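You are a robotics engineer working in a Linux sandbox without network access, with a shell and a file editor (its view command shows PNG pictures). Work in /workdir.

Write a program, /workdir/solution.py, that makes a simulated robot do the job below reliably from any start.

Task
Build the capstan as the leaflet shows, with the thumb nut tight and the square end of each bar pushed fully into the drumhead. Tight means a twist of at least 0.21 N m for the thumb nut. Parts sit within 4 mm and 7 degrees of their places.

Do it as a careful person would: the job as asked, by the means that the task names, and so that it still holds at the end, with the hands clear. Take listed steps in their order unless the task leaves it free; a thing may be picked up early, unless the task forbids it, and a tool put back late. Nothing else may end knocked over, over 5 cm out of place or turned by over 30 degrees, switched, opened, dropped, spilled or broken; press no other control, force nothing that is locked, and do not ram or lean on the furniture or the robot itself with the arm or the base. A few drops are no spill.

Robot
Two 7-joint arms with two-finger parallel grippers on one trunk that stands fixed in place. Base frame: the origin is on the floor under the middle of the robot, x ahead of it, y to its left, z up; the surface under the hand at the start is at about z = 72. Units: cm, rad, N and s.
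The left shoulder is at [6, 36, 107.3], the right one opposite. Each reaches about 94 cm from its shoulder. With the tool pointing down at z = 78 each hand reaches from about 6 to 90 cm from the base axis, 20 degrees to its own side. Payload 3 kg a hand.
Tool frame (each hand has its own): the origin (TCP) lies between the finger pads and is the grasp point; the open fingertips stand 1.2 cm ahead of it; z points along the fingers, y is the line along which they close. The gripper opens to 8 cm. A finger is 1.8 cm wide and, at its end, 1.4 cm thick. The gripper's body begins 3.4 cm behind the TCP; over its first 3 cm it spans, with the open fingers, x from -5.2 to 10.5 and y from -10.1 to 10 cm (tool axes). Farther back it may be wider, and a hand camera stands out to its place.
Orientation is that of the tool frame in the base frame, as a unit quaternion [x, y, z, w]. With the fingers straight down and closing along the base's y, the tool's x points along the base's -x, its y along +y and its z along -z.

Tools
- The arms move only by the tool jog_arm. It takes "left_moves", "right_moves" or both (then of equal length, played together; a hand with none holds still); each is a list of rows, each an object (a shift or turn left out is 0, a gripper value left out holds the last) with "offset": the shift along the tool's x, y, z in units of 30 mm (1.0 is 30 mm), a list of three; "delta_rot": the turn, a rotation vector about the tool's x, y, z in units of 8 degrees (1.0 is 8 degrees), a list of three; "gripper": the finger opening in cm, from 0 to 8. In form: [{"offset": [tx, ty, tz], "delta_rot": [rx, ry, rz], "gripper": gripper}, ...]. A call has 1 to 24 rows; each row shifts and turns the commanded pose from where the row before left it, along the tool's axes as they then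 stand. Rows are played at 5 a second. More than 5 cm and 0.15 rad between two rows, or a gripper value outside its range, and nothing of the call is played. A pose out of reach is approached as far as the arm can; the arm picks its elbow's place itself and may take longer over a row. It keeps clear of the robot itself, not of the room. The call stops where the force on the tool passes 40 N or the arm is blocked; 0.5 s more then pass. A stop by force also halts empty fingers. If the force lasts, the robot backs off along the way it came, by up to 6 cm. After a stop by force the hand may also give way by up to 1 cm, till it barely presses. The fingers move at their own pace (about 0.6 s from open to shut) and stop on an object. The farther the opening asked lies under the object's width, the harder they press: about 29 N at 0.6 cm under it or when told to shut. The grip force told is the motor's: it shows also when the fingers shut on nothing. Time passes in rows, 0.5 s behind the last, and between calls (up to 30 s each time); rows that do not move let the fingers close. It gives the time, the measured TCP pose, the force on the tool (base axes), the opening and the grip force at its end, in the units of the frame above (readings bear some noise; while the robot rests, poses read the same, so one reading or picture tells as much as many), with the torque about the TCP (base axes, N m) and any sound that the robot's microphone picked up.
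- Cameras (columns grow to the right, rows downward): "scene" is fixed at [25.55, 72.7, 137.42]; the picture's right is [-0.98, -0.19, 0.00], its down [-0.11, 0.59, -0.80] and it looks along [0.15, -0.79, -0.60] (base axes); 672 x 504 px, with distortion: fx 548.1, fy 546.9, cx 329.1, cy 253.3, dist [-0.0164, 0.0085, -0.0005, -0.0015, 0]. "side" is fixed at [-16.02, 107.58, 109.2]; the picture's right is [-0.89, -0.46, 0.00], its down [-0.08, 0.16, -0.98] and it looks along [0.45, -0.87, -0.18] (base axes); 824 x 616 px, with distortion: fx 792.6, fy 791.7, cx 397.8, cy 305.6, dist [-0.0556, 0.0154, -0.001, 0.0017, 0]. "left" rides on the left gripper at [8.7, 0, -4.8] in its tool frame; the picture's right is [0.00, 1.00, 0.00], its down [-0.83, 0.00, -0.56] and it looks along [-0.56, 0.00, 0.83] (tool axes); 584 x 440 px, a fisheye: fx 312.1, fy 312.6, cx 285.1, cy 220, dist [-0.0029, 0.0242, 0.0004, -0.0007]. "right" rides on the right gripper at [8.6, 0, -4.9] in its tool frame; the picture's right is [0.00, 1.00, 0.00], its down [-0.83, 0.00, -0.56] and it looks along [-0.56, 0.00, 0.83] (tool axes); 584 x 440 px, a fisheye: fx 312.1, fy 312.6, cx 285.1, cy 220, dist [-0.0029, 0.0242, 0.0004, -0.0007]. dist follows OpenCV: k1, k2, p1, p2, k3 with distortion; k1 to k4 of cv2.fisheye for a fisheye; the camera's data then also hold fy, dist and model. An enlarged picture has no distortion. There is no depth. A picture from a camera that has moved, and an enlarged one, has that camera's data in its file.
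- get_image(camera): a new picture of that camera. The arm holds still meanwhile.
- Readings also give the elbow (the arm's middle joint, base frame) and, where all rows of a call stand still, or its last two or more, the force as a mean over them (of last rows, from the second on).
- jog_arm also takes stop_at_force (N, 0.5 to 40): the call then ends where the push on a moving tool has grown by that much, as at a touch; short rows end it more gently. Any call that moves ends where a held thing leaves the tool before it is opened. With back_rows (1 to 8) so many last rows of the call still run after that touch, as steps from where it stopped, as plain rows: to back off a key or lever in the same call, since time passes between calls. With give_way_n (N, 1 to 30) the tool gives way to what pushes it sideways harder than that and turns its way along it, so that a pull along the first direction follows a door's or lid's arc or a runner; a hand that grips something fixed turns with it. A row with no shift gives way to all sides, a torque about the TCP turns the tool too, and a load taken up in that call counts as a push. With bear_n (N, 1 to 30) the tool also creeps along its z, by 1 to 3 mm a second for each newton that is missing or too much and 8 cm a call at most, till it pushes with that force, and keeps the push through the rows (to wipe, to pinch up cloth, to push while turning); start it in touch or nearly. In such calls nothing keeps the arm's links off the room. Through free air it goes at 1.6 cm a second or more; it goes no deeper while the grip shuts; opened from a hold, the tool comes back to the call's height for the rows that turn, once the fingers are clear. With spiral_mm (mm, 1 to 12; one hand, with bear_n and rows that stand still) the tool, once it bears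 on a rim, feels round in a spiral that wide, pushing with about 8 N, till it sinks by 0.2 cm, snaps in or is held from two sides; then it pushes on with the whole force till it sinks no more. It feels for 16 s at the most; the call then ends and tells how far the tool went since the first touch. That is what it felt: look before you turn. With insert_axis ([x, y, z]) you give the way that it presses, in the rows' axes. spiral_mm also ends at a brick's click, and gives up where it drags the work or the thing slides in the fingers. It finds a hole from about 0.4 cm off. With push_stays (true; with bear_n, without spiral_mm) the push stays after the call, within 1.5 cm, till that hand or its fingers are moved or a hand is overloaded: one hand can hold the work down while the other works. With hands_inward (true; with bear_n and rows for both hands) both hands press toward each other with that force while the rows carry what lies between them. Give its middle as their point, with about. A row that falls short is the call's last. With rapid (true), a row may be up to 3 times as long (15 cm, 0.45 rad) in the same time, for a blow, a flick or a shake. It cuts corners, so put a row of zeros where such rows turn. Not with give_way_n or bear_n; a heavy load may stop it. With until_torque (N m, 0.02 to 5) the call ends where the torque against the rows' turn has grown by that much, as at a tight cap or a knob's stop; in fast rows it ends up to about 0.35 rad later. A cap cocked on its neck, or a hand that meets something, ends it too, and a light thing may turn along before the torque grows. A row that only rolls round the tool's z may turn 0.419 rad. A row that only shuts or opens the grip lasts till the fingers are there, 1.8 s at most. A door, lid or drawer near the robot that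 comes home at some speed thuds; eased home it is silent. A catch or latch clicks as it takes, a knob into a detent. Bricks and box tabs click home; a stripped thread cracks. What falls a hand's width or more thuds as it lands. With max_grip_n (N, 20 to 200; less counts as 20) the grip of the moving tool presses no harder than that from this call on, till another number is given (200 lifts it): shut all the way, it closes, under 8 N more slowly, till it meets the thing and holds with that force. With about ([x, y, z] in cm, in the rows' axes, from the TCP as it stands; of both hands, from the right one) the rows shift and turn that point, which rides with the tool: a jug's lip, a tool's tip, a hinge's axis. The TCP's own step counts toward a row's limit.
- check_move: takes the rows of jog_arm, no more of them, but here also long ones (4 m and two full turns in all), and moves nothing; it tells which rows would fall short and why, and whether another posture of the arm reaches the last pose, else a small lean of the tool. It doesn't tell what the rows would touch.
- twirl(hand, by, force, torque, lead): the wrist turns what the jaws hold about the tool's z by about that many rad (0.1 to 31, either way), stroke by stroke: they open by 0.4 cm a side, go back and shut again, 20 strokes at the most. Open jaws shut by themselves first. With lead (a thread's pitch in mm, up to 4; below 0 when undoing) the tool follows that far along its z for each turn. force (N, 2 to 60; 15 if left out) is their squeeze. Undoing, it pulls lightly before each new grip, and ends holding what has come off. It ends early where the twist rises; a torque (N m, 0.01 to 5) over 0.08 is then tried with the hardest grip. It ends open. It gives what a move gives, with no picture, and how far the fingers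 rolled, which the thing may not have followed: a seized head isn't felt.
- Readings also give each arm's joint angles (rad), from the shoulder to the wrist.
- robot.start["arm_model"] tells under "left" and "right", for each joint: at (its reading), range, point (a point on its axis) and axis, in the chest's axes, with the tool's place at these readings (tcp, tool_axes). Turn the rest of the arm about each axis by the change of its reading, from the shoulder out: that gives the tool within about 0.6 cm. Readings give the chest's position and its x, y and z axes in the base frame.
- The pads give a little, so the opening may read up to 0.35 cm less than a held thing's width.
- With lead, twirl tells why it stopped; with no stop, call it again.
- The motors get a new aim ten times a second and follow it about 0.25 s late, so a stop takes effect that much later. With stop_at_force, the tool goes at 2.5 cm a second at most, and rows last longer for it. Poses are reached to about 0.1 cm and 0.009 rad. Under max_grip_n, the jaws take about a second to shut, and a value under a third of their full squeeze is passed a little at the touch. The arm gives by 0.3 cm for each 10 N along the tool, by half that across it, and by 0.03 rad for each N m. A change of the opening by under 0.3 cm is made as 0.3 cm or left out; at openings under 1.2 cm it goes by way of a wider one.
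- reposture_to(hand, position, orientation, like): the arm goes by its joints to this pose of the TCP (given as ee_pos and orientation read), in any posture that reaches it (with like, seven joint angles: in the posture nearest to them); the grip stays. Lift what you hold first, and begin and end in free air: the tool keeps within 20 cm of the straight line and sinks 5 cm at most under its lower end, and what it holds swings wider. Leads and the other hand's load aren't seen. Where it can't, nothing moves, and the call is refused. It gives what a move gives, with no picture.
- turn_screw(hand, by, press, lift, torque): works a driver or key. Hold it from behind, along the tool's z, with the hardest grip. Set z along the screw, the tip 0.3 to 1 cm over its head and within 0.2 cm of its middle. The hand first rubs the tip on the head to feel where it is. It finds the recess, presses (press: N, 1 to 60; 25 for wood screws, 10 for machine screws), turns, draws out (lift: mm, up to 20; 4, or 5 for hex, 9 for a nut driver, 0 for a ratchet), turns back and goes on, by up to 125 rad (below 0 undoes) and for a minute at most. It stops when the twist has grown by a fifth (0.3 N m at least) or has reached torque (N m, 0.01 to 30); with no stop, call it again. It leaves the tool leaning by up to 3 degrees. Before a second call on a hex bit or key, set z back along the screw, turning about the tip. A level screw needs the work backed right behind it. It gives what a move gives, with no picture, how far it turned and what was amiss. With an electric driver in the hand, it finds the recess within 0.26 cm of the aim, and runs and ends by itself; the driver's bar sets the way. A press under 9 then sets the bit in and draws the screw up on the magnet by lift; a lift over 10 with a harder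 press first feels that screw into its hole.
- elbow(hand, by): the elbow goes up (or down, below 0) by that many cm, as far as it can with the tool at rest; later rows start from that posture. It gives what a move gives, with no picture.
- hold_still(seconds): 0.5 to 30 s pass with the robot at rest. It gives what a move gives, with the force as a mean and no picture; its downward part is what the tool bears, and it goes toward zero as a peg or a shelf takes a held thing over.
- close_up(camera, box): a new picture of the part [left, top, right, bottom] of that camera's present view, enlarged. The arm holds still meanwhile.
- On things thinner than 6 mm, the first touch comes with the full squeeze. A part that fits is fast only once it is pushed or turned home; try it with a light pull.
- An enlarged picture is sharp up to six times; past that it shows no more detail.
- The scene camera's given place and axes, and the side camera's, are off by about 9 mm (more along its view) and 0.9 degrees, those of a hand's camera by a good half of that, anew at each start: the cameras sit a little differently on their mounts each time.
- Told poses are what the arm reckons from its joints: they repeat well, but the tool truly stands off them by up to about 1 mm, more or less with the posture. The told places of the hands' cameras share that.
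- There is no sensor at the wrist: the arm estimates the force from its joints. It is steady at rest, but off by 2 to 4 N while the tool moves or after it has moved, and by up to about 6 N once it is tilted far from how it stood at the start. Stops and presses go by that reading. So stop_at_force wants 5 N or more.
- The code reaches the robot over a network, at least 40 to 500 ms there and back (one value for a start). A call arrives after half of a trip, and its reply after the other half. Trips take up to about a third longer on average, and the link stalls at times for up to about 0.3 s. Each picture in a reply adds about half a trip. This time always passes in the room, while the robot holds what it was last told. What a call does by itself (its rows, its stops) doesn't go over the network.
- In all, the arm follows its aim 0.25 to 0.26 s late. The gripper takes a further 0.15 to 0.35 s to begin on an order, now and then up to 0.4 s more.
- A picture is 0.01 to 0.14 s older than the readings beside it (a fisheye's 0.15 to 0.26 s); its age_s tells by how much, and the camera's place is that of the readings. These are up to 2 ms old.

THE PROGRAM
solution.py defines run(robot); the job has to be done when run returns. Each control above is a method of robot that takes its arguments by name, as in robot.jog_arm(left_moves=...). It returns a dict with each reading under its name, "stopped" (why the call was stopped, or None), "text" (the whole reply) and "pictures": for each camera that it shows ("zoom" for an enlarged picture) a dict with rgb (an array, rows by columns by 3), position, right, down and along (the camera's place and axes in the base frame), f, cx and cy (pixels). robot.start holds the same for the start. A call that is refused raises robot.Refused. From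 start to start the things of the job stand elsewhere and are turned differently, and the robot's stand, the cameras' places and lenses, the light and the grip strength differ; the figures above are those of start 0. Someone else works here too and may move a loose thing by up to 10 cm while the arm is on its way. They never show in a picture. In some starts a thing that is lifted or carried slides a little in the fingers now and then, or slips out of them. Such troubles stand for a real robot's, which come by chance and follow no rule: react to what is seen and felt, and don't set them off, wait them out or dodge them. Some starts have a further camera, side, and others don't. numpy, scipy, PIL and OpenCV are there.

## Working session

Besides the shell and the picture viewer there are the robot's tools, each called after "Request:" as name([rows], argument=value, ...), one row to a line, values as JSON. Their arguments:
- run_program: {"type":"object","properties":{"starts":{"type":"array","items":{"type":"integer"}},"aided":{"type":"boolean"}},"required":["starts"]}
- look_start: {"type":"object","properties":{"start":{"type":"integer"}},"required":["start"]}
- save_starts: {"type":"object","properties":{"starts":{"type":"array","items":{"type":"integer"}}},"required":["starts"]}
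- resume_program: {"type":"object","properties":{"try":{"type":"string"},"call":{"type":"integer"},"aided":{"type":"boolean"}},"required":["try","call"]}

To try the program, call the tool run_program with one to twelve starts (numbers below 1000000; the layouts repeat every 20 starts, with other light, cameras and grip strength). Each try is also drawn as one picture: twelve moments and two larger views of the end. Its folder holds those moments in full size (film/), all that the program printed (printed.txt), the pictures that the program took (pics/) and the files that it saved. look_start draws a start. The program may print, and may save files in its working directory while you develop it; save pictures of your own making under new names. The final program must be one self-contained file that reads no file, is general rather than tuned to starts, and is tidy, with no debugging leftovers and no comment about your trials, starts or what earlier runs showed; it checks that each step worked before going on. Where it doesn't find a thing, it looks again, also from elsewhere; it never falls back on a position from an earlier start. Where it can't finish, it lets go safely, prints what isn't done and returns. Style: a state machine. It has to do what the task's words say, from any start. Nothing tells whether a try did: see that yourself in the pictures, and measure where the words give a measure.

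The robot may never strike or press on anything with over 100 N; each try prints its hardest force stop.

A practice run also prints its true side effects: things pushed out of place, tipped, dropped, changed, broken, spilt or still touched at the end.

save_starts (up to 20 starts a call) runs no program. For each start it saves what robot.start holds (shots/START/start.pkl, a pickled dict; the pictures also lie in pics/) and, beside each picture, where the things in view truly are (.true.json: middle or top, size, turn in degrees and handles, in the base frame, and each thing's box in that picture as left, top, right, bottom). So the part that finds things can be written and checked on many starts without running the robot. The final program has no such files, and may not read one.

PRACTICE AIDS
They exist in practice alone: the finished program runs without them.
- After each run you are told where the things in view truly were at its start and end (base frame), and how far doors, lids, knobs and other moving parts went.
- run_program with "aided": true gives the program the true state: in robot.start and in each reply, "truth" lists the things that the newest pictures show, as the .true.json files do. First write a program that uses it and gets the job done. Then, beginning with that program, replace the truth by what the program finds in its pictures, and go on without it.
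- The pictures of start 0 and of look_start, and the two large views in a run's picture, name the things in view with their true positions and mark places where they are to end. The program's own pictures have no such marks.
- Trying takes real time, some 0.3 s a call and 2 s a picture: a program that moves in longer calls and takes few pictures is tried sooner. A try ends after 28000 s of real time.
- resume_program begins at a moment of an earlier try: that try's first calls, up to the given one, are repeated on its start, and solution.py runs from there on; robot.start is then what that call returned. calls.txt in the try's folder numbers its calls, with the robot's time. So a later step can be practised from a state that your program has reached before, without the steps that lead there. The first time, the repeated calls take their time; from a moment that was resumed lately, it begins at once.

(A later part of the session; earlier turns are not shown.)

```bash
cd /workdir; cat src/b_fit.py src/c_parts.py src/d_search.py
```

```text
# ----------------------------------------------------------------------------
# Fitting shapes to the edges in pictures
# ----------------------------------------------------------------------------

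# The colours of faces that look up. Only their ratios are used, so light and colour cast drop out.
COLOURS = {
    "mat": (40, 44, 43), "deck": (110, 84, 55), "steel": (52, 50, 45), "iron": (38, 33, 28),
    "oak": (54, 30, 17), "brass": (105, 74, 24), "drum": (99, 60, 36), "red": (100, 37, 28),
    "ash": (108, 82, 41), "holder": (100, 96, 85), "pad": (44, 39, 33), "hand": (160, 148, 126),
    "table": (125, 116, 100), "vague": (60, 60, 60),
}
DARK = 5.0
MOSTLY_HUE = np.eye(3) - 0.7 / 3

# How far (cm) a hand may stand from where its joints put it.
ARM_PLAY = 0.04


def tint(colours):
    """Logarithmic colour in which brightness counts far less than hue."""
    return np.log(np.asarray(colours, float) + DARK) @ MOSTLY_HUE


def expected_edges(view, body, others, spacing=5.0):
    """The edges of the body that should show in a view: points, normals in the picture, colour steps."""
    eye = carry(inverse(body.pose), view.eye)
    pixel = np.linalg.norm(eye - body.shape[0].middle) / view.focal[0]
    parts = [solid.outline(eye, body.pose[2, :3], spacing / view.focal[0]) for solid in body.shape]
    points, tangents = (np.concatenate(part) for part in zip(*parts))
    pixels = view.project(carry(body.pose, points))
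    along = unit(view.project(carry(body.pose, points + 0.01 * tangents)) - pixels)
    keep = view.shows(pixels, 5)
    points, pixels, normals = points[keep], pixels[keep], along[keep, ::-1] * (1, -1)
    sides = np.concatenate([pixels + d * normals for d in (-0.7, 0.7, -2.5, 2.5)])
    reach, material, owner, rise = (a.reshape(4, -1) for a in cast([body, *others], view.eye, view.rays(sides)))
    colours = np.array([COLOURS[name] for name in material.ravel()], float).reshape(4, -1, 3)
    tints = tint(colours * np.exp(0.7 * (rise[..., None] - 1)))
    steps = tints[1] - tints[0]
    keep = (np.linalg.norm(steps, axis=1) > 0.15) & (material != "vague").all(0) & (owner[:2] == 0).any(0)
    keep &= (np.linalg.norm(tints[2:] - tints[:2], axis=2) < 0.12).all(0)
    keep &= (reach[:2] > np.linalg.norm(points - eye, axis=1) - 0.15 - 3 * pixel).all(0)
    return points[keep], normals[keep], steps[keep]


def find_edges(view, pixels, normals, steps, reach):
    """Along each normal, the offset of the picture's edge that best shows the colour step."""
    offsets = np.arange(-np.ceil(reach) - 3, np.ceil(reach) + 3.1, 0.5)
    line = pixels[:, None] + offsets[:, None] * normals[:, None]
    beside = normals[:, None, ::-1] * (1.5, -1.5)
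    profile = sum(view.colours(line + k * beside) for k in (-1, 0, 1)) / 3
    slope = np.linalg.norm(profile[:, 6:-4] - profile[:, 4:-6], axis=2)
    tints = tint(profile)
    seen = tints[:, 10:] - tints[:, :-10]
    size, wanted = np.linalg.norm(seen, axis=2), np.linalg.norm(steps, axis=1)[:, None]
    likeness = np.einsum("nmc,nc->nm", seen, steps) / (size * wanted + 1e-9)
    score = np.clip((likeness - 0.5) * 2, 0, 1) * np.minimum(size / wanted, 1)
    offsets = offsets[5:-5]
    peak = (slope[:, 1:-1] >= slope[:, :-2]) & (slope[:, 1:-1] > slope[:, 2:]) & (slope[:, 1:-1] > 0.8)
    score = score[:, 1:-1] * peak * view.shows(line[:, 6:-6])
    best = np.argmax(score * np.exp(-0.7 * (offsets[1:-1] / reach) ** 2), axis=1)
    rows = np.arange(len(best))
    a, b, c = (slope[rows, best + k] for k in range(3))
    fine = 0.25 * (a - c) / np.minimum(a - 2 * b + c, -1e-6)
    return offsets[best + 1] + np.clip(fine, -0.5, 0.5), score[rows, best] > 0.25


def weights(normals):
    """What each edge point counts for: a bar's short ends tell about as much as its long sides."""
    sectors = (np.degrees(np.arctan2(normals[:, 1], normals[:, 0])) + 22.5) % 180 // 45
    return np.sum(sectors == sectors[:, None], axis=1) ** -0.5


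def adjust(pairs, others, arrange, spread, reach):
    """Fit parameters so that each (view, body) pair's edges lie on those in the picture.

    arrange(parameters) sets the poses, spread is each parameter's expected size and reach (cm)
    is how far the edges may be off at first. Gives the share of the edges that were found.
    """
    spread = np.asarray(spread, float)
    values = np.zeros(len(spread))
    share = 0.0
    for stage in (reach, 0.6 * reach, 0.3 * reach, 0.12 * reach, 0.0, 0.0):
        arrange(values)
        matches, worth, expected = [], [], 0.0
        for view, body in pairs:
            points, normals, steps = expected_edges(view, body, [o for o in others if o is not body])
            if len(points):
                places = carry(body.pose, points)
                window = max(3.0, stage * view.focal[0] / np.linalg.norm(places.mean(0) - view.eye))
                pixels = view.project(places)
                offset, good = find_edges(view, pixels, normals, steps, window)
                goal = np.sum(pixels * normals, 1) + offset
                matches.append((view, body, points[good], normals[good], goal[good], window))
                worth.append(weights(normals)[good])
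                expected += weights(normals).sum()
        if sum(len(m[2]) for m in matches) < 12:
            return 0.0
        scale = np.concatenate([np.full(len(m[2]), m[5] / 4) for m in matches])

        def misses(trial):
            arrange(trial)
            return np.concatenate([np.sum(view.project(carry(body.pose, points)) * normals, 1) - goal
                                   for view, body, points, normals, goal, _ in matches])

        miss = misses(values)
        slopes = np.column_stack([(misses(values + 1e-3 * step) - miss) / 1e-3 for step in np.diag(spread)])
        change = np.zeros(len(spread))
        for _ in range(8):
            weight = 1 / (1 + ((miss + slopes @ change) / scale) ** 2) ** 2 / (8 * scale**2)
            normal = slopes.T @ (slopes * weight[:, None]) + np.eye(len(spread))
            change = -np.linalg.solve(normal, slopes.T @ (weight * miss) + values / spread)
        values = values + change * spread
        share = np.concatenate(worth) @ (np.abs(misses(values)) < 1.5) / expected
    return share


def fit(views, body, others, spread, reach, pivot=None):
    """Move the body onto its edges; spread is in cm and degrees, in the axes of pivot."""
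    start = body.pose
    pivot = start if pivot is None else pivot
    spread = np.asarray(spread, float) * np.repeat([1, np.pi / 180], 3)
    free = spread > 0
    views = [copy(view) for view in views]
    places = [view.pose for view in views]

    def arrange(values):
        step = np.zeros(6)
        step[free] = values[:free.sum()]
        body.pose = pivot @ twist(step) @ inverse(pivot) @ start
        for view, place, play in zip(views, places, values[free.sum():].reshape(-1, 2)):
            view.pose = place @ shift(*play)

    plays = np.full(2 * len(views) if len(views) > 1 else 0, ARM_PLAY)
    return adjust([(view, body) for view in views], others, arrange, np.r_[spread[free], plays], reach)


def refit(views, body, others, spread, jumps, pivot=None):
    """Like fit, for a body that may also have made one of the jumps, given in the axes of pivot."""
    start = body.pose
    pivot = start if pivot is None else pivot
    results = []
    for jump in (np.eye(4), *jumps):
        body.pose = pivot @ jump @ inverse(pivot) @ start
        share = fit(views, body, others, spread, 0.4, pivot)
        results.append((share - (0.04 if results else 0.0), share, body.pose))
    _, share, body.pose = max(results, key=lambda result: result[0])
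    return share


def agreement(views, body, others):
    """The share of the body's edges that the pictures show just where they should be."""
    found = []
    for view in views:
        points, normals, steps = expected_edges(view, body, others)
        if len(points):
            offset, good = find_edges(view, view.project(carry(body.pose, points)), normals, steps, 4.0)
            found.append(good & (np.abs(offset) < 2.5))
    return np.concatenate(found).mean() if found else 0.0


# ----------------------------------------------------------------------------
# The parts of the kit (cm)
# ----------------------------------------------------------------------------

CORNER = 1 / np.cos(np.pi / 6)
DECK_TOP, DISC_TOP, BARREL_TOP, KEY_TOP, STUD_TOP = 1.6, 2.8, 7.6, 9.0, 11.7
BARREL_FLAT = 1.8

# The origin is under the middle of the base; a slot lies along x.
BARREL = [
    box((-6.5, 6.5), (-6.5, 6.5), (1.0, DECK_TOP), "deck"),
    box((-6.5, 6.5), (-6.5, 6.5), (0.0, 1.0), "steel"),
    lathe([(4.7, DECK_TOP), (4.7, DISC_TOP)], "iron", 64),
    lathe([(BARREL_FLAT * CORNER, DISC_TOP), (BARREL_FLAT * CORNER, BARREL_TOP)], "oak", 6, 30),
    lathe([(0.8 * CORNER, BARREL_TOP), (0.8 * CORNER, KEY_TOP - 0.2), (0.63 * CORNER, KEY_TOP)], "oak", 6, 30),
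    lathe([(0.4, KEY_TOP), (0.4, STUD_TOP - 0.1), (0.3, STUD_TOP)], "brass", 24),
]

# The origin is at the foot of the straight back; x points away from the barrel.
WHELP_HEIGHT = 5.8
WHELP = [
    slab([(0.12, 0), (2.03, 0), (2.15, 0.12), (2.15, 1.3), (1.62, 2.7), (0, 2.7), (0, 0.12)], 0.8, "red"),
    slab([(0, 2.7), (1.62, 2.7), (1.32, 4.4), (0, 4.4)], 0.8, "red"),
    slab([(0, 4.4), (1.32, 4.4), (1.67, 4.6), (1.67, WHELP_HEIGHT), (0, WHELP_HEIGHT)], 0.8, "red"),
]
HOLDER = [box((-0.5, 2.65), (-0.9, 0.9), (0.0, 1.0), "holder")]
WHELP_IN_HOLDER = [slab([(0, 1.0), (2.15, 1.0), (2.15, 1.3), (1.62, 2.7), (0, 2.7)], 0.8, "red"), *WHELP[1:], *HOLDER]

# The origin is under the middle; a bar hole lies along x.
DRUM_RADIUS, DRUM_TOP, HUB_TOP, HOLE_LEVEL, HOLE_MOUTH = 4.4, 2.2, 3.3, 1.25, 1.04
DRUMHEAD = [lathe([(DRUM_RADIUS, low), (DRUM_RADIUS, high)], material, 64) for low, high, material in
            ((0.0, 0.2, "drum"), (0.2, 0.5, "iron"), (0.5, 1.8, "drum"), (1.8, 2.1, "iron"), (2.1, DRUM_TOP, "drum"))]
DRUMHEAD.append(lathe([(2.1, DRUM_TOP), (2.1, HUB_TOP)], "iron"))

# The origin is under the middle; a corner lies along x.
NUT = [lathe([(1.41, 0.38), (1.41, 1.28), (1.21, 1.58)], "brass", 12), lathe([(1.0, 0.0), (1.0, 0.38)], "brass", 24)]

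# The origin is the middle of the square end; x runs to the handle.
BAR_LENGTH = 10.4
BAR = [
    Solid([(x, a * s, b * s) for x, s in ((0, 0.27), (0.15, 0.4), (4.2, 0.4)) for a in (-1, 1) for b in (-1, 1)], "ash"),
    lathe([(0.39, 4.2), (0.34, BAR_LENGTH - 0.22), (0.22, BAR_LENGTH)], "ash", 20, place=turn(Y, 90)),
]
RAILS = [box((x - 0.35, x + 0.35), (-2.1, 2.1), (-1.2, -0.4), "holder") for x in (2.0, 8.4)]

# The gripper behind its fingers, with the camera on its stick, in the tool frame.
PALM = [box((-2.0, 2.0), (-10.1, 10.1), (-12.0, -3.4), "vague"), box((-5.3, 7.0), (-3.5, 3.5), (-16.0, -4.5), "vague"),
        lathe([(6.0, -27.0), (6.0, -12.0)], "vague", 8)]
WRIST = [box((-7.5, 7.5), (-7.5, 7.5), (-7.5, 7.5), "vague")]
CAMERA = box((-2.0, 2.0), (-2.0, 2.0), (-3.0, 0.6), "vague")


@lru_cache(None)
def finger_shape(opening):
    """Both fingers in the tool frame; faces that aren't modelled closely are vague."""
    shape = []
    for side in (-1, 1):
        for top, inner, outer, material in ((-0.53, 0.35, 0.96, "pad"), (-0.53, 0.02, 0.35, "vague"),
                                            (-0.6, 0.96, 1.43, "hand")):
            corners = [(0.88, top), (-0.9, top), (0.88, 0.92), (-0.9, 0.92), (0.58, 1.22), (-0.6, 1.22)]
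            shape.append(Solid([(x, side * (opening / 2 + y), z) for x, z in corners for y in (inner, outer)], material))
        arm = [(0.9, 0.85, -0.6), (0.9, 1.5, -0.6), (1.1, 1.6, -3.4), (1.1, 3.2, -2.4), (1.1, 3.2, -3.4)]
        shape.append(Solid([(a * x, side * (opening / 2 + y), z) for x, y, z in arm for a in (-1, 1)], "vague"))
    return shape


# ----------------------------------------------------------------------------
# Finding loose things by colour and outline
# ----------------------------------------------------------------------------

TABLE_LEVEL, MAT_LEVEL = 72.0, 72.9
CELL = 0.15

# Logarithms of red and blue over green, less those of the mat.
HUES = {"mat": (0.0, 0.0), "table": (0.17, -0.14), "deck": (0.36, -0.41), "drum": (0.6, -0.47),
        "red": (1.0, -0.25), "faint red": (0.62, -0.15), "ash": (0.35, -0.62), "brass": (0.43, -0.95)}


def hue(colours):
    logs = np.log(np.asarray(colours, float) + 2.0)
    return logs[..., ::2] - logs[..., 1:2]


def mat_hue(view):
    """The mat is the bluest wide patch before the robot."""
    spots = np.stack(np.meshgrid(np.arange(35.0, 75.0), np.arange(-30.0, 30.0), MAT_LEVEL), -1).reshape(-1, 3)
    pixels = view.project(spots)
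    hues = hue(view.colours(pixels[view.shows(pixels)]))
    blueness = hues[:, 1] - hues[:, 0]
    return np.median(hues[blueness > np.percentile(blueness, 60)], axis=0)


def resting(shape, tip, yaws):
    """The shape tipped over as given, on the mat with its middle above the origin, at each of the yaws."""
    body = Body(shape, tip)
    settled = shift(*-body.middle[:2], MAT_LEVEL - body.points[:, 2].min()) @ tip
    return [Body(shape, turn(Z, yaw) @ settled) for yaw in yaws]


class Kind:
    """A sort of thing and how it is recognised.

    hues are those that it shows, its own first, and alike are the materials that may be taken for it.
    rests are its ways to lie on a level, and leans further ones for when it has fallen onto something.
    enough is the share of its edges that shows it, and gloss the width (cells) of its highlights.
    """

    def __init__(self, name, shape, hues, alike, rests, leans=(), tries=3, enough=0.42, gloss=0):
        self.name, self.shape, self.hues, self.alike = name, shape, hues, alike
        self.tries, self.enough, self.gloss = tries, enough, gloss
        self.rests, self.leans = ([body for tip, yaws in ways for body in resting(shape, tip, yaws)] for ways in (rests, leans))
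        self.radius = np.linalg.norm(self.rests[0].points - self.rests[0].middle, axis=1).max()


UPRIGHT = np.eye(4)
ALL_ROUND, TWELFTHS = range(0, 360, 15), range(0, 360, 30)
EVERY_TIP = [turn(Y, pitch) @ turn(Z, roll) for pitch in range(22, 170, 17)
             for roll in np.linspace(0, 360, 4 * round(4 * np.sin(np.radians(pitch))), endpoint=False)]

BARRELS = Kind("barrel", BARREL, ["deck"], [], [(UPRIGHT, range(0, 90, 6))])
WHELPS = Kind("whelp", WHELP, ["red", "faint red"], ["red", "oak"],
              [(tip, ALL_ROUND) for tip in (UPRIGHT, turn(X, 90), turn(X, -90), turn(Y, -90), turn(Y, 84), turn(X, 180))],
              [(tip, ALL_ROUND) for tip in EVERY_TIP])
WHELPS.rests += resting(WHELP_IN_HOLDER, UPRIGHT, ALL_ROUND)
DRUMHEADS = Kind("drumhead", DRUMHEAD, ["drum"], ["drum", "oak"],
                 [(UPRIGHT, [0]), (turn(Y, 11), range(0, 360, 45)), (turn(X, 180), [0]), (turn(Y, 90), ALL_ROUND)],
                 [(turn(Y, pitch), TWELFTHS) for pitch in (22, 33, 45, 60, 75, 160)])
NUTS = Kind("thumb nut", NUT, ["brass", "ash"], ["brass", "ash"],
            [(UPRIGHT, [0]), (turn(X, 180), [0]), (turn(Y, 35), range(0, 360, 45)), (turn(Y, 90), TWELFTHS)],
            [(turn(Y, pitch), TWELFTHS) for pitch in (18, 55, 72, 110, 135, 160)], tries=12, enough=0.3, gloss=5)
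BARS = Kind("bar", BAR, ["ash", "brass", "deck"], ["ash", "brass", "deck"], [(UPRIGHT, range(0, 360, 5))],
            [(turn(Y, pitch), range(0, 360, 6)) for pitch in (*range(-72, 0, 8), *range(8, 80, 8))])


class Plan:
    """A view laid flat on the mat, between two corners: the hue that is seen against each cell."""

    def __init__(self, view, low, high):
        self.eye, self.low = view.eye, np.asarray(low, float)
        xs, ys = (np.arange(a, b, CELL) for a, b in zip(low, high))
        pixels = view.project(np.stack(np.meshgrid(xs, ys, MAT_LEVEL), -1)[:, :, 0])
        hues = hue(view.colours(pixels)) - view.white
        self.seen = view.shows(pixels)
        self.hues = np.argmin([np.sum((hues - value) ** 2, -1) for value in HUES.values()], axis=0)

    def mask(self, names):
        return self.seen & np.isin(self.hues, [list(HUES).index(name) for name in names])

    def cells(self, points):
        drop = np.maximum(self.eye[2] - points[..., 2:], 0.5)
        flat = self.eye[:2] + (points[..., :2] - self.eye[:2]) * (self.eye[2] - MAT_LEVEL) / drop
        return (flat - self.low) / CELL

    def point(self, cell, z):
        flat = self.low + CELL * np.asarray(cell)
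        return np.r_[self.eye[:2] + (flat - self.eye[:2]) * (self.eye[2] - z) / (self.eye[2] - MAT_LEVEL), z]

    def draw(self, body, hues=None, corner=(0, 0), size=None):
        """The cells in which the body shows one of the hues, or shows at all."""
        canvas = np.zeros(self.seen.shape if size is None else size, np.uint8)
        for solid in sorted(body.shape, key=lambda solid: body.pose[2, :3] @ solid.middle):
            outline = cv2.convexHull(np.int32(8 * (self.cells(carry(body.pose, solid.points)) - corner)))
            cv2.fillConvexPoly(canvas, outline, int(hues is None or solid.material in hues), shift=3)
        return canvas


def disc(cells):
    return cv2.getStructuringElement(cv2.MORPH_ELLIPSE, (2 * cells + 1,) * 2)


def grown(mask, cells):
    return cv2.dilate(np.uint8(mask), disc(cells))


def evidence_of(plan, kind, known):
    """For each cell 1 where it shows the kind's hue, -1 where it shows another and 0 where it tells nothing."""
    behind, alike, tall = np.zeros((3, *plan.seen.shape), np.uint8)
    for body in known:
        behind |= plan.draw(body)
        alike |= plan.draw(body, kind.alike)
        tall |= plan.draw(Body([solid for solid in body.shape if carry(body.pose, solid.middle)[2] > MAT_LEVEL + DISC_TOP], body.pose))
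    mask = np.where(grown(behind, 3), plan.mask(kind.hues[:1]), plan.mask(kind.hues)) & (grown(alike, 3) == 0)
    mask = cv2.morphologyEx(np.uint8(mask), cv2.MORPH_OPEN, np.ones((2, 2)))
    mask = cv2.morphologyEx(mask, cv2.MORPH_CLOSE, disc(kind.gloss))
    unsure = ~plan.seen | (grown(alike | tall, 3) > 0)
    return np.float32(np.where(mask, 1, np.where(unsure, 0, -1)))


def slide(plan, kind, evidence, body, reach):
    """Slide a body by up to reach to where it best covers the evidence: score, share covered and the body there."""
    cells, margin = plan.cells(body.points), int(reach / CELL)
    corner = np.floor(cells.min(0)).astype(int) - 3
    size = np.ceil(cells.max(0)).astype(int) + 4 - corner
    inside = plan.draw(body, kind.hues, corner, size[::-1])
    window = cv2.warpAffine(evidence, np.c_[np.eye(2), margin - corner], (size + 2 * margin).tolist(), flags=cv2.INTER_NEAREST)
    scores = (cv2.matchTemplate(window, np.float32(inside), cv2.TM_CCORR)
              - cv2.matchTemplate(np.maximum(window, 0), np.float32(grown(inside, 2) - inside), cv2.TM_CCORR) / 2)
    _, score, _, place = cv2.minMaxLoc(scores)
    middle = body.middle
    moved = plan.point(plan.cells(middle) + place - margin, middle[2])
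    return score, score / max(inside.sum(), 1), Body(body.shape, pose(moved - middle) @ body.pose)


def spot(plan, kind, known=()):
    """Roughly where things of a kind are on the plan. Wooden patches that run off it are the floor."""
    evidence = evidence_of(plan, kind, known)
    labels, _ = ndimage.label(plan.mask(["deck", "ash", "brass"]))
    rim = np.r_[labels[0], labels[-1], labels[:, 0], labels[:, -1]]
    mask = (evidence > 0) & ~np.isin(labels, rim[rim > 0])
    smallest = max(0.5, 0.06 * kind.radius**2) / CELL**2
    things = []
    for _ in range(20):
        labels, count = ndimage.label(grown(mask, 1))
        areas = ndimage.sum(mask, labels, np.arange(1, count + 1))
        if count == 0 or areas.max() < smallest:
            break
        blob = mask & (labels == 1 + np.argmax(areas))
        cells = np.argwhere(blob)[:, ::-1]
        reach = 0.5 + CELL * np.abs(cells - cells.mean(0)).max()
        bodies = (Body(rest.shape, shift(*plan.point(cells.mean(0), rest.middle[2])[:2]) @ rest.pose) for rest in kind.rests)
        own = np.minimum(evidence, blob)
        _, covered, best = max((slide(plan, kind, own, body, reach) for body in bodies), key=lambda match: match[0])
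        explained = grown(plan.draw(best), 2) > 0
        if covered < 0.3 or not (explained & blob).any():
            mask &= ~blob
        else:
            mask &= ~explained
            evidence[explained] = 0
            things.append(best)
    return things


def crossing(eyes, points):
    """Where lines of sight through the points come nearest to each other, and by how much they miss."""
    across = [np.eye(3) - np.outer(ray, ray) for ray in unit(np.subtract(points, eyes))]
    nearest = np.linalg.solve(sum(across) + 1e-4 * np.eye(3), sum(a @ point + 1e-4 * point / len(points) for a, point in zip(across, points)))
    return nearest, max(np.linalg.norm(a @ (nearest - point)) for a, point in zip(across, points))


def guess_poses(views, kind, rests, rough, known, reach=2.5):
    """The poses near a rough one that best explain the outlines in all the views, the likeliest first."""
    near = shift(*rough.middle[:2], max(0.0, rough.points[:, 2].min() - MAT_LEVEL))
    centres = [view.on_level(view.project(rough.middle), MAT_LEVEL)[:2] for view in views]
    plans = [Plan(view, centre - 15, centre + 15) for view, centre in zip(views, centres)]
    evidences = [evidence_of(plan, kind, known) for plan in plans]
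    matches = []
    for rest in rests:
        body = Body(rest.shape, near @ rest.pose)
        scores, covers, slid = zip(*(slide(plan, kind, evidence, body, reach) for plan, evidence in zip(plans, evidences)))
        middle, miss = crossing([view.eye for view in views], [each.middle for each in slid])
        if np.mean(covers) > 0.25 and TABLE_LEVEL - MAT_LEVEL - 0.7 < middle[2] - rest.middle[2] < near[2, 3] + 4.5:
            matches.append((sum(scores) / (1 + miss), Body(rest.shape, pose(middle - body.middle) @ body.pose)))
    matches.sort(key=lambda match: -match[0])
    guesses = []
    for score, body in matches:
        if score < 0.5 * matches[0][0] or len(guesses) == 24:
            break
        alike = [guess for guess in guesses if guess.shape is body.shape and np.allclose(guess.pose[2, :3], body.pose[2, :3])]
        if len(alike) < kind.tries and all(turn_between(body.pose, guess.pose) > 25 for guess in alike):
            guesses.append(body)
    return guesses


def locate(views, kind, rough, known, others):
    """The thing of a kind near a rough pose, fitted to its edges, and the share of them that was found."""
    if clearance(rough, known, 4.0) < 4.0:
        rough = next(iter(guess_poses(views, kind, kind.rests, rough, known, 5.5)), rough)
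    best, share, body = 0.0, 0.0, None
    for rests, trust in ((kind.rests, 1.0), (kind.leans, 0.8)):
        for guess in guess_poses(views, kind, rests, rough, known) if share < 1.6 * kind.enough else ():
            found = fit(views, guess, others, (0.4, 0.4, 0.4, 8, 8, 8), 0.6, pivot=pose(guess.middle))
            worth = trust * found**3 * sum(len(expected_edges(view, guess, others)[0]) for view in views)
            if worth > best:
                best, share, body = worth, found, guess
    for level in (TABLE_LEVEL, MAT_LEVEL) if body else ():
        gap = body.points[:, 2].min() - level
        if abs(gap) < 0.35:
            body.pose = shift(z=-gap) @ body.pose
    return share, body
```

```bash
cd /workdir; cat dev/hooks.py dev/drops.py dev/res.py dev/dv.py dev/t38.py dev/t34.py dev/build.sh dev/sub.py dev/slips.py; ls runs | tail -12
```

```text
# ---- development hooks ----
import pickle as _pk, time as _time
def stance_angles(tool): return Rotation.from_matrix((tool @ DOWN)[:3, :3]).as_euler('ZXY', degrees=True)
np.set_printoptions(precision=2, suppress=True, linewidth=200)
_print=print; _LOG=open('log.txt','a')
def log(*a): _print(*a,file=_LOG,flush=True)
def print(*a,**k):
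    log('!!',*a); _print(f"t{_T[0]:.0f}",' '.join(map(str,a))[:170])
_N=[0]; _C=[0]; _T0=_time.time(); _T=[0]
_look=Hand.look
def _look2(self,points=None):
    v=_look(self,points); _C[0]+=1; _N[0]+=1; v.n=_N[0]
    d={k:x for k,x in v.__dict__.items() if k not in('smooth','rgb','fingers')}; d['opening']=self.opening; d['side']=self.side; d['t']=self.readings['t']
    d['png']=cv2.imencode('.png',v.rgb.astype(np.uint8))[1]
    _pk.dump(d,open(f'v{v.n:03d}.pkl','wb')); log(f'  look v{v.n:03d}',self.side,'wide' if points is None else 'zoom'); return v
Hand.look=_look2
_call=Hand.call
def _call2(self,control,**a):
    r='?'
    try: r=_call(self,control,**a); return r
    finally:
        R=self.readings; s=self.side; _T[0]=R['t']
        if not (r or '').startswith('refused'): _C[0]+=1
        rows=a.get(s+'_moves',[]); opt={k:(np.round(x,2).tolist() if isinstance(x,(list,float)) else x) for k,x in a.items() if 'moves' not in k and k not in('hand','position','orientation','like')}
        log(f"    t{R['t']} #{_C[0]} {s[0]} {control[:5]} {len(rows)} {opt if opt else ''} p{self.pose[:3,3]} a{stance_angles(self.pose).round(1)} F{self.reading('ft_force').round(0)} M{self.reading('moment')} w{self.opening} j{np.degrees(self.reading('joint angles')).round().astype(int).tolist()}".replace(', ',' '), (r or '').replace('the force on the tool changed by as much as was asked','TOUCH').split('; the comm')[0][:150])
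        txt=R.get('text','')
        if control not in('jog_arm','reposture_to') or 'sound' in txt or 'heard' in txt or 'spiral_mm' in a or 'bear_n' in a or r=='?':
            txt=' | '.join(l for l in txt.split('\n') if l and not l.startswith(('left_','right_','chest','t:')))[:600]
            if txt: log('      TEXT',txt)
Hand.call=_call2
_fit=fit; _F=[]; _Q=[0]
def _name(body): return next((n for n,s in globals().items() if s is body.shape),'?')
_O=[]
def _note(views,body,p0,r,tag='',others=()):
    _O.append([(_name(o),o.pose) for o in others if _name(o)!='?']); _pk.dump(_O,open('others.pkl','wb'))
    _F.append((_name(body),[getattr(v,'n',0) for v in views],p0,body.pose,r)); _pk.dump(_F,open('fits.pkl','wb'))
    d=untwist(inverse(p0)@body.pose)
    log(f'  {tag}fit#{len(_F)-1} {_name(body)} {[getattr(v,"n",0) for v in views]} share {r:.2f} at {body.position} d {d[:3]} {np.degrees(d[3:]).round(1)}')
def fit(views,body,others,spread,reach,pivot=None,**k):
    p0=body.pose; r=_fit(views,body,others,spread,reach,pivot,**k)
    if not _Q[0]: _note(views,body,p0,r,'',others)
    return r
_refit=refit
def refit(views,body,*a,**k):
    p0=body.pose; _Q[0]=1; r=_refit(views,body,*a,**k); _Q[0]=0; _note(views,body,p0,r,'re',a[0]); return r
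_locate=locate
def locate(views,*a):
    _Q[0]=1; r,b=_locate(views,*a); _Q[0]=0
    if b: _note(views,b,b.pose,r,'locate ',a[-1]); log('   located',_name(b),b.middle,'yaw',round(heading(b.pose[:3,0])),'up',b.pose[2,:3])
    return r,b
_hy=hole_yaw
def hole_yaw(*a):
    r=_hy(*a); log('   holes',r); return r
_bf=best_fitting; _bm=best_move
def best_move(*a):
    _Q[0]=1; r=_bm(*a); _Q[0]=0; log('   move',r and (r[0].hand.side,round(r[0].cost,2),r[0].grip.width,r[0].grip.tool[:3,3],r[0].exit,r[1][:3,3],r[1][2,:3])); return r
_br=best_rest
def best_rest(*a):
    _Q[0]=1
    try: r=_br(*a)
    finally: _Q[0]=0
    log('   rest',r[:3,3],r[2,:3]); return r
def best_fitting(*a):
    r=_bf(*a)
    if not _Q[0]: log('   way',r and (round(r.cost,2),r.hand.side,r.grip.tool[:3,3],stance_angles(r.grip.tool),r.exit))
    return r
_ARM=[None]; _ainit=Arm.__init__
def _ainit2(self,start,side): _ARM[0]=start['arm_model']; _ainit(self,start,side)
Arm.__init__=_ainit2
_sl=Job.sight_load
def _sl2(self):
    v=_sl(self); d=untwist(self.hand.grip.tool@self.hand.load.pose); log('   hold',d[:3],np.degrees(d[3:]).round(1)); return v
Job.sight_load=_sl2
_feel=Hand.feel
def _feel2(self,*a):
    r=_feel(self,*a)
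    if self.load and _JOB[0].place: log('   gap',_JOB[0].gap())
    return r
Hand.feel=_feel2
_JOB=[None]
_play=Hand.play
def _play2(self,*a,**k):
    r=_play(self,*a,**k)
    if 'bear_n' in k and self.load: log('   gap',_JOB[0].gap())
    return r
Hand.play=_play2
def _save(self,name):
    b=self.bench
    if b is None: return
    def pb(x): return x and (_name(x),x.pose)
    st=dict(arm=_ARM[0],barrel=b.barrel.pose,mat=b.mat.points,places=[(p.name,p.where,p.filled,p.tight) for p in b.places],stands=[pb(x) for x in b.stands],
            loose={k.name:[pb(x) for x in v] for k,v in b.loose.items()},hands=[(h.mount,h.aim,h.white,{k:v for k,v in h.lens.__dict__.items() if k not in('rgb','smooth')},pb(h.load),h.grip and h.load and (h.grip.tool,h.grip.width)) for h in self.hands],
            t=self.hands[0].readings['t'],place=self.place and self.place.name,hand=self.hands.index(self.hand),clutter=b.clutter[::3],state=name,rest=self.rest,retreat=self.retreat,part=pb(self.part))
    _pk.dump(st,open(f"state_{_C[0]}.pkl",'wb'))
def _wrap(name):
    f=getattr(Job,name)
    def g(self):
        _JOB[0]=self
        log('STATE',name,'t',self.hands[0].readings['t'],'call',_C[0],'real',round(_time.time()-_T0),'cpu',round(_time.process_time()),self.place and self.place.name,self.hand.side, self.part.middle if name=='measure' else '')
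        if name in('choose','carry','recover','set_down','inspect','tighten_nut','check'): _save(self,name)
        r=f(self)
        if name in('survey','search'):
            for kind,bodies in self.bench.loose.items(): bodies and log('  ',kind.name,[(b.middle.round(1).tolist(),round(heading(b.pose[:3,0])),round(float(b.pose[2,2]),1)) for b in bodies])
        if name=='calibrate': log('   mounts',[h.mount[:3,3] for h in self.hands],self.bench.barrel.position,self.bench.bounds)
        return r
    setattr(Job,name,g)
for _s in State: _wrap(_s.name.lower())
def restore(robot,path):
    st=_pk.load(open(path,'rb')); pic=dict(rgb=np.zeros((2,2,3)),right=X,down=Y,along=Z,position=X,f=1,cx=1,cy=1)
    class Fake: start={**robot.start,'arm_model':st['arm'],'pictures':{s:pic for s in('left','right')}}
    job=Job(Fake); _C[0]=int(path.split('_')[-1][:-4])
    mk=lambda x: x and Body(globals()[x[0]],x[1])
    b=job.bench=Bench(Body(BARREL,st['barrel']),Body([Solid(st['mat'],'mat')],np.eye(4)))
    for p in b.places:
        for n,w,f,t in st['places']:
            if n==p.name: p.where,p.filled,p.tight=w,f,t
        if p.name==st['place']: job.place=p
    for h,(m,aim,white,lens,load,grip) in zip(job.hands,st['hands']):
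        h.robot=robot; h.lens.__dict__.update(lens); h.mount,h.aim,h.white,h.load=m,aim,white,mk(load)
        if load: h.grip=next((g for g in FITTING_GRIPS[job.place.kind] if np.allclose(g.tool,grip[0])),None) or Grip(*grip)
    b.clutter=st.get('clutter',b.clutter)
    b.stands=[mk(x) for x in st['stands']]
    b.loose={k:[mk(x) for x in st['loose'].get(k.name,[])] for k in (DRUMHEADS,WHELPS,BARS,NUTS)}
    job.hand=job.hands[st['hand']]; job.rest,job.retreat,job.part=st['rest'],st['retreat'] if isinstance(st['retreat'],list) else [],mk(st['part'])
    job.first=State[st['state'].upper()]; _JOB[0]=job
    return job

# ---- development: let go of parts on the way, to practise the recovery ----
_RNG=[None]; _PLAN=[]; _CARRIED={}
_carry=Job.carry; _jinit=Job.__init__
def _jinit2(self,robot):
    _jinit(self,robot); r=_RNG[0]=np.random.default_rng(int(np.asarray(robot.start['pictures']['left']['rgb'],float).sum())%100000)
    _PLAN[:]=[('whelp',int(r.integers(1,7))),[('bar',int(r.integers(1,7))),('bar',int(r.integers(1,7))),('thumb nut',1),('drumhead',1)][r.integers(4)]]
    if _PLAN[1][0]!='bar': _PLAN.append(('bar',int(r.integers(2,7))))
    log('PLAN',_PLAN)
Job.__init__=_jinit2
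_travel=Hand.travel; _ARMED=[0]
def _travel2(self,goal,opening=None):
    if _ARMED[0] and self.load:
        _ARMED[0]=0; r=_RNG[0]; a=self.over(self.aim,FREE_LEVEL); u=min(1,r.uniform(0.35,1.25))
        j=self.arm.posture(a),self.arm.posture(goal); mid=self.arm.chain(j[0]+u*(j[1]-j[0]))[0]
        tilt=stance_angles(goal)[2]
        _travel(self,self.over(stance(a[:3,3]+u*(goal-a)[:3,3],yaw_of(mid),tilt),FREE_LEVEL))
        print('FORCED DROP',_JOB[0].place.name,self.held.middle.round(1),'barrel',_JOB[0].bench.barrel.position.round(1))
        load,self.load=self.load,None; self.play([self.aim,shift(*r.uniform(-2,2,2))@self.aim,shift(*r.uniform(-2,2,2))@self.aim],self.opening+1.5)
        raise Trouble('forced slip')
    _travel(self,goal,opening)
Hand.travel=_travel2
def _carry2(self):
    k=self.place.kind.name; _CARRIED[k]=_CARRIED.get(k,0)+1; _ARMED[0]=(k,_CARRIED[k]) in _PLAN
    return _carry(self)
Job.carry=_carry2

def run(robot):
    job=restore(robot,'/workdir/runs/029_start20/state_289.pkl')
    h=job.hand
    for i in range(4):
        r=h.call("twirl", hand=h.side, by=-20, force=25, lead=-NUT_LEAD)
        print(i,r,h.opening,h.pose[:3,3],h.readings['text'][-300:].replace('\n',' | '))
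        if r or h.opening<3: break
    h.go(shift(z=2)@h.aim,step=1.0); print(h.opening,h.reading('ft_force'))
import sys,glob,pickle,json,os
import numpy as np,cv2
np.set_printoptions(precision=3,suppress=True,linewidth=200)
for f in sorted(glob.glob('/workdir/src/[a-y]_*.py')): exec(compile(open(f).read(),f,'exec'))
def load(path,err=np.eye(4)):
    d=pickle.load(open(path,'rb')); v=View(list(d['pictures'].values())[0]); v.pose=v.pose@err; v.reply=d; return v
def loadpic(png,err=np.eye(4)):
    c=json.load(open(png[:-4]+'.json')); c['rgb']=cv2.imread(png)[:,:,::-1]; v=View(c); v.pose=v.pose@err; return v
def bright(v,g=0.65,k=1):
    im=(255*(v.rgb[:,:,::-1]/255.)**g).astype(np.uint8).copy()
    return cv2.resize(im,None,fx=k,fy=k,interpolation=cv2.INTER_CUBIC) if k!=1 else im
def dots(im,px,col,k=1,r=0):
    for u in np.atleast_2d(px):
        if np.all(np.abs(u)<1e4): cv2.circle(im,(int(((u[0]+.5)*k-.5)*8),int(((u[1]+.5)*k-.5)*8)),max(4,r*8),col,-1,cv2.LINE_AA,3)
def overlay(v,bodies,k=1,im=None,col=(0,255,0),sp=6):
    if im is None: im=bright(v,k=k)
    for b in bodies:
        e=carry(inverse(b.pose),v.eye)
        for s in b.shape:
            p,t=s.outline(e,b.pose[2,:3],sp/v.focal[0])
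            if not len(p): continue
            P=carry(b.pose,p); d=np.linalg.norm(P-v.eye,axis=1)
            ok=cast(bodies,v.eye,unit(P-v.eye))[0]>d-0.1
            dots(im,v.project(P[ok]),col,k)
    return im
def tile(ims,cols,path=None,H=None):
    if H: ims=[cv2.resize(i,(int(i.shape[1]*H/i.shape[0]),H),interpolation=cv2.INTER_AREA) for i in ims]
    h=max(i.shape[0] for i in ims); ims=[np.pad(i,((0,h-i.shape[0]),(0,0),(0,0))) for i in ims]
    rows=[np.hstack(ims[i:i+cols]) for i in range(0,len(ims),cols)]
    W=max(r.shape[1] for r in rows)
    out=np.vstack([np.pad(r,((0,0),(0,W-r.shape[1]),(0,0))) for r in rows])
    cv2.imwrite(path or '/workdir/m1.png',out)
def truth(s):
    th={}
    for f in glob.glob(f'/workdir/shots/{s}/pics/*.true.json'):
        for t in json.load(open(f))['things']: th[(t['name'],tuple(t['centre']))]=t
    return list(th.values())
def true_bodies(things):
    out=[]
    for t in things:
        c=np.array(t['centre']); R=turn(Z,t['yaw']); n=t['name']
        if n=='capstan barrel': out.append(('barrel',Body(BARREL,pose(c)@R@shift(z=-5.85))))
        if n=='capstan whelp': out.append(('whelp',Body(WHELP,pose(c)@R@shift(-1.08,0,-2.9))))
        if n=='capstan bar': out.append(('bar',Body(BAR,pose(c)@R@shift(-5.2))))
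        if n=='drumhead': out.append(('drum',Body(DRUMHEAD,pose(c)@R@shift(z=-1.62))))
        if n=='thumb nut': out.append(('nut',Body(NUT,pose(c)@R@shift(z=-.9))))
    return out
def lv(run,n):
    r=glob.glob(f'/workdir/runs/{run}*')[0]; d=pickle.load(open(f'{r}/v{n:03d}.pkl','rb'))
    v=View.__new__(View); v.__dict__.update(d); v.rgb=cv2.imdecode(d['png'],1).astype(np.float32); v.smooth=cv2.GaussianBlur(v.rgb,(0,0),0.8)
    v.fingers=Body(finger_shape(max(d['opening'],.1)),v.tool); return v
def fits(run): return pickle.load(open(glob.glob(f'/workdir/runs/{run}*')[0]+'/fits.pkl','rb'))
def show(run,ns,cols=3,H=440,path=None,raw=False,g=0.65):
    try: F=fits(run)
    except Exception: F=[]
    ims=[]
    for n in ns:
        v=lv(run,n); im=bright(v,g); best={}
        for name,vs,p0,p1,r in F:
            key=(name,tuple(np.round(p1[:2,3]/2.5)))
            if n in vs and name!='?' and r>=best.get(key,(0,))[0]: best[key]=(r,Body(globals()[name],p1))
        if not raw:
            for r,b in best.values(): overlay(v,[b],im=im,sp=9,col=(0,255,0) if r>.55 else (0,0,255))
        cv2.putText(im,str(n),(5,25),0,0.8,(255,255,255),2); ims.append(im)
    tile(ims,cols,path,H)
def diag(v,body,others,g=0.6,k=1,mag=6):
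    im=bright(v,g,k); p,n,st=expected_edges(v,body,others); px=v.project(carry(body.pose,p))
    off,good=find_edges(v,px,n,st,6.0)
    for u,nn,o,gd in zip(px,n,off,good):
        dots(im,u,(0,255,0) if gd and abs(o)<1.5 else (0,255,255) if gd else (255,0,255),k,1)
        if gd: cv2.line(im,tuple(np.int32(u*k*8)),tuple(np.int32((u+mag*o*nn)*k*8)),(255,255,255),1,cv2.LINE_AA,3)
    return im
exec(open('/workdir/dev/dv.py').read())
import time
class R: start=pickle.load(open('/workdir/shots/0/start.pkl','rb'))
def mkbench(s,filled=0):
    tb=true_bodies(truth(s)); barrel=[b for n,b in tb if n=='barrel'][0]
    b=Bench(barrel,Body([box((38,71),(-33,33),(72,72.9),'mat')],np.eye(4)))
    for n,x in tb:
        if n=='whelp': x.shape=WHELP_IN_HOLDER
        if n!='barrel': b.loose[dict(whelp=WHELPS,bar=BARS,drum=DRUMHEADS,nut=NUTS)[n]].append(x)
    for p in b.places[:filled]:
        p.filled=True; x=b.loose[p.kind].pop()
        if p.kind is WHELPS: b.stands.append(Body(HOLDER,x.pose))
        if p.kind is BARS: b.stands.append(Body(RAILS,x.pose))
    return b
job=Job(R); hands=job.hands
ang=lambda tool: (round(yaw_of(tool)),round(angle_between(tool[:3,2],-Z)))
def plan(b,place,part):
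    t=time.time(); o=b.things(); f=best_fitting(hands,b,place,part,o)
    if f: return print('  fit',f.hand.side,round(f.cost,2),f.exit.round(),f'{time.time()-t:.1f}s')
    m=best_move(hands,b,place,part,o)
    if not m: return print('  NONE',f'{time.time()-t:.1f}s')
    tk,rest=m; put=rest@tk.grip.tool
    print('  move',tk.hand.side,f'{tk.cost:.2f} w{tk.grip.width}',ang(part.pose@tk.grip.tool),tk.exit.round(),'->',rest[:3,3].round(1),'up',rest[2,:3].round(2),ang(put),np.degrees(tk.hand.arm.posture(put)).round(),f'{time.time()-t:.1f}s',flush=True)
    return Body(part.shape,rest)
if __name__=='__main__':
  rng=np.random.default_rng(0)
  for s in (0,3,7,9,13,16):
    b=mkbench(s,2); print(s,b.barrel.position)
    for i in range(2):
        while True:
            part=Body(WHELP,shift(*(b.barrel.position[:2]+rng.uniform(-14,14,2)))@resting(WHELP,turn(X,90*rng.choice([-1,1])),[rng.uniform(0,360)])[0].pose)
            if clearance(part,b.things())>0.1 and 39<part.middle[0]<70: break
        print(' at',part.middle.round(1),round(clearance(part,b.things(),5),1),end=''); plan(b,b.places[2],part)
exec(open('/workdir/dev/dv.py').read())
import re
def bench_of(run,call):
    st=pickle.load(open(f'/workdir/runs/{run}/state_{call}.pkl','rb'))
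    P=st['barrel']; P=pose(P[:3,3],Rotation.from_matrix(P[:3,:3]).as_matrix())
    b=Bench(Body(BARREL,P),Body([Solid(st['mat'],'mat')],np.eye(4)))
    for p in b.places:
        for n,w,f,t in st['places']:
            if n==p.name: p.where,p.filled,p.tight=pose(w[:3,3],Rotation.from_matrix(w[:3,:3]).as_matrix()),f,t
    return b,st
def cases(run,state,name):
    L=open(f'/workdir/runs/{run}/log.txt').read().split('\n'); F=fits(run); cur=None
    for i,l in enumerate(L):
        if l.startswith('STATE'):
            w=l.split(); cur=w[1]
            if cur in('carry','check','set_down'): call=int(w[5])
        m=re.search(r'refit#(\d+) (\w+)',l)
        if m and cur in state and m[2] in name: yield int(m[1]),call,F[int(m[1])]
if __name__=='__main__':
  mode=sys.argv[1]
  for run in sorted(os.path.basename(r) for r in glob.glob('/workdir/runs/031*')):
    out=[]
    for k,call,(name,vs,p0,p1,r) in cases(run,('carry','seat_whelp') if mode!='check' else ('check',),sys.argv[2:]):
        b,st=bench_of(run,call); v=lv(run,vs[0]); p0=pose(p0[:3,3],Rotation.from_matrix(p0[:3,:3]).as_matrix()); part=Body(globals()[name],p0)
        if mode=='check':
            pl=next(p for p in b.places if p.name==st['place']); pl.filled=True; b.track_barrel([v],[v.fingers],0.5)
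            o=b.occupant(pl,[v]); d=untwist(inverse(b.seat(pl))@o.pose) if o else np.full(6,9.)
            out.append(f'#{k} {d[0]:.2f},{d[2]:.2f}'); continue
        s=refit([v],part,[v.fingers,*b.built(),*getattr(b,'surround',[])],(0.15,0.12,0.15,0.5,2,0.7),SLIDES,v.tool)
        d=untwist(inverse(p0)@part.pose); d1=untwist(inverse(p0)@p1)
        if max(abs(d[[0,2]]))>0.15 or max(abs(d1[[0,2]]))>0.15 or s<0.45: out.append(f'#{k} {r:.2f}>{s:.2f} [{d1[0]:.2f},{d1[2]:.2f}]>[{d[0]:.2f},{d[1]:.2f},{d[2]:.2f},{np.degrees(d[4]):.0f}]')
        else: out.append(f'{s:.2f}')
    print(run[-2:],' '.join(out),flush=True)
#!/bin/sh
# usage: build.sh [extra files]
cd /workdir; cat src/[a-y]_*.py "$@" > solution.py; python3 -c "import ast;ast.parse(open('/workdir/solution.py').read())"; wc -l solution.py
def sub(f,a,b,n=1):
    f='/workdir/'+f; s=open(f).read(); assert s.count(a)>=1,(f,a); assert n!=1 or s.count(a)==1,(f,a,s.count(a)); open(f,'w').write(s.replace(a,b))
import re,glob,sys
for f in sorted(glob.glob(f'/workdir/runs/{sys.argv[1]}*/log.txt')):
    L=open(f).read().split('\n'); st=''
    for i,l in enumerate(L):
        if l.startswith('STATE'): st=l
        if l.startswith('!!') and 'slipped' in l:
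            mv=[x for x in L[max(0,i-12):i] if x.startswith('    t')]
            print(f.split('/')[-2],' '.join(st.split()[1:2]+st.split()[10:13]))
            for x in mv[-2:]: print('   ',re.sub(r' F\[.*?\] M\[.*?\]| j\[.*\]','',x)[:130])
            for x in L[i-3:i]:
                if 'TEXT' in x: print('    ',x.strip()[:260])
031_start28
031_start29
031_start30
031_start31
031_start32
031_start39
032_start40
032_start41
032_start42
032_start43
032_start44
032_start46
```

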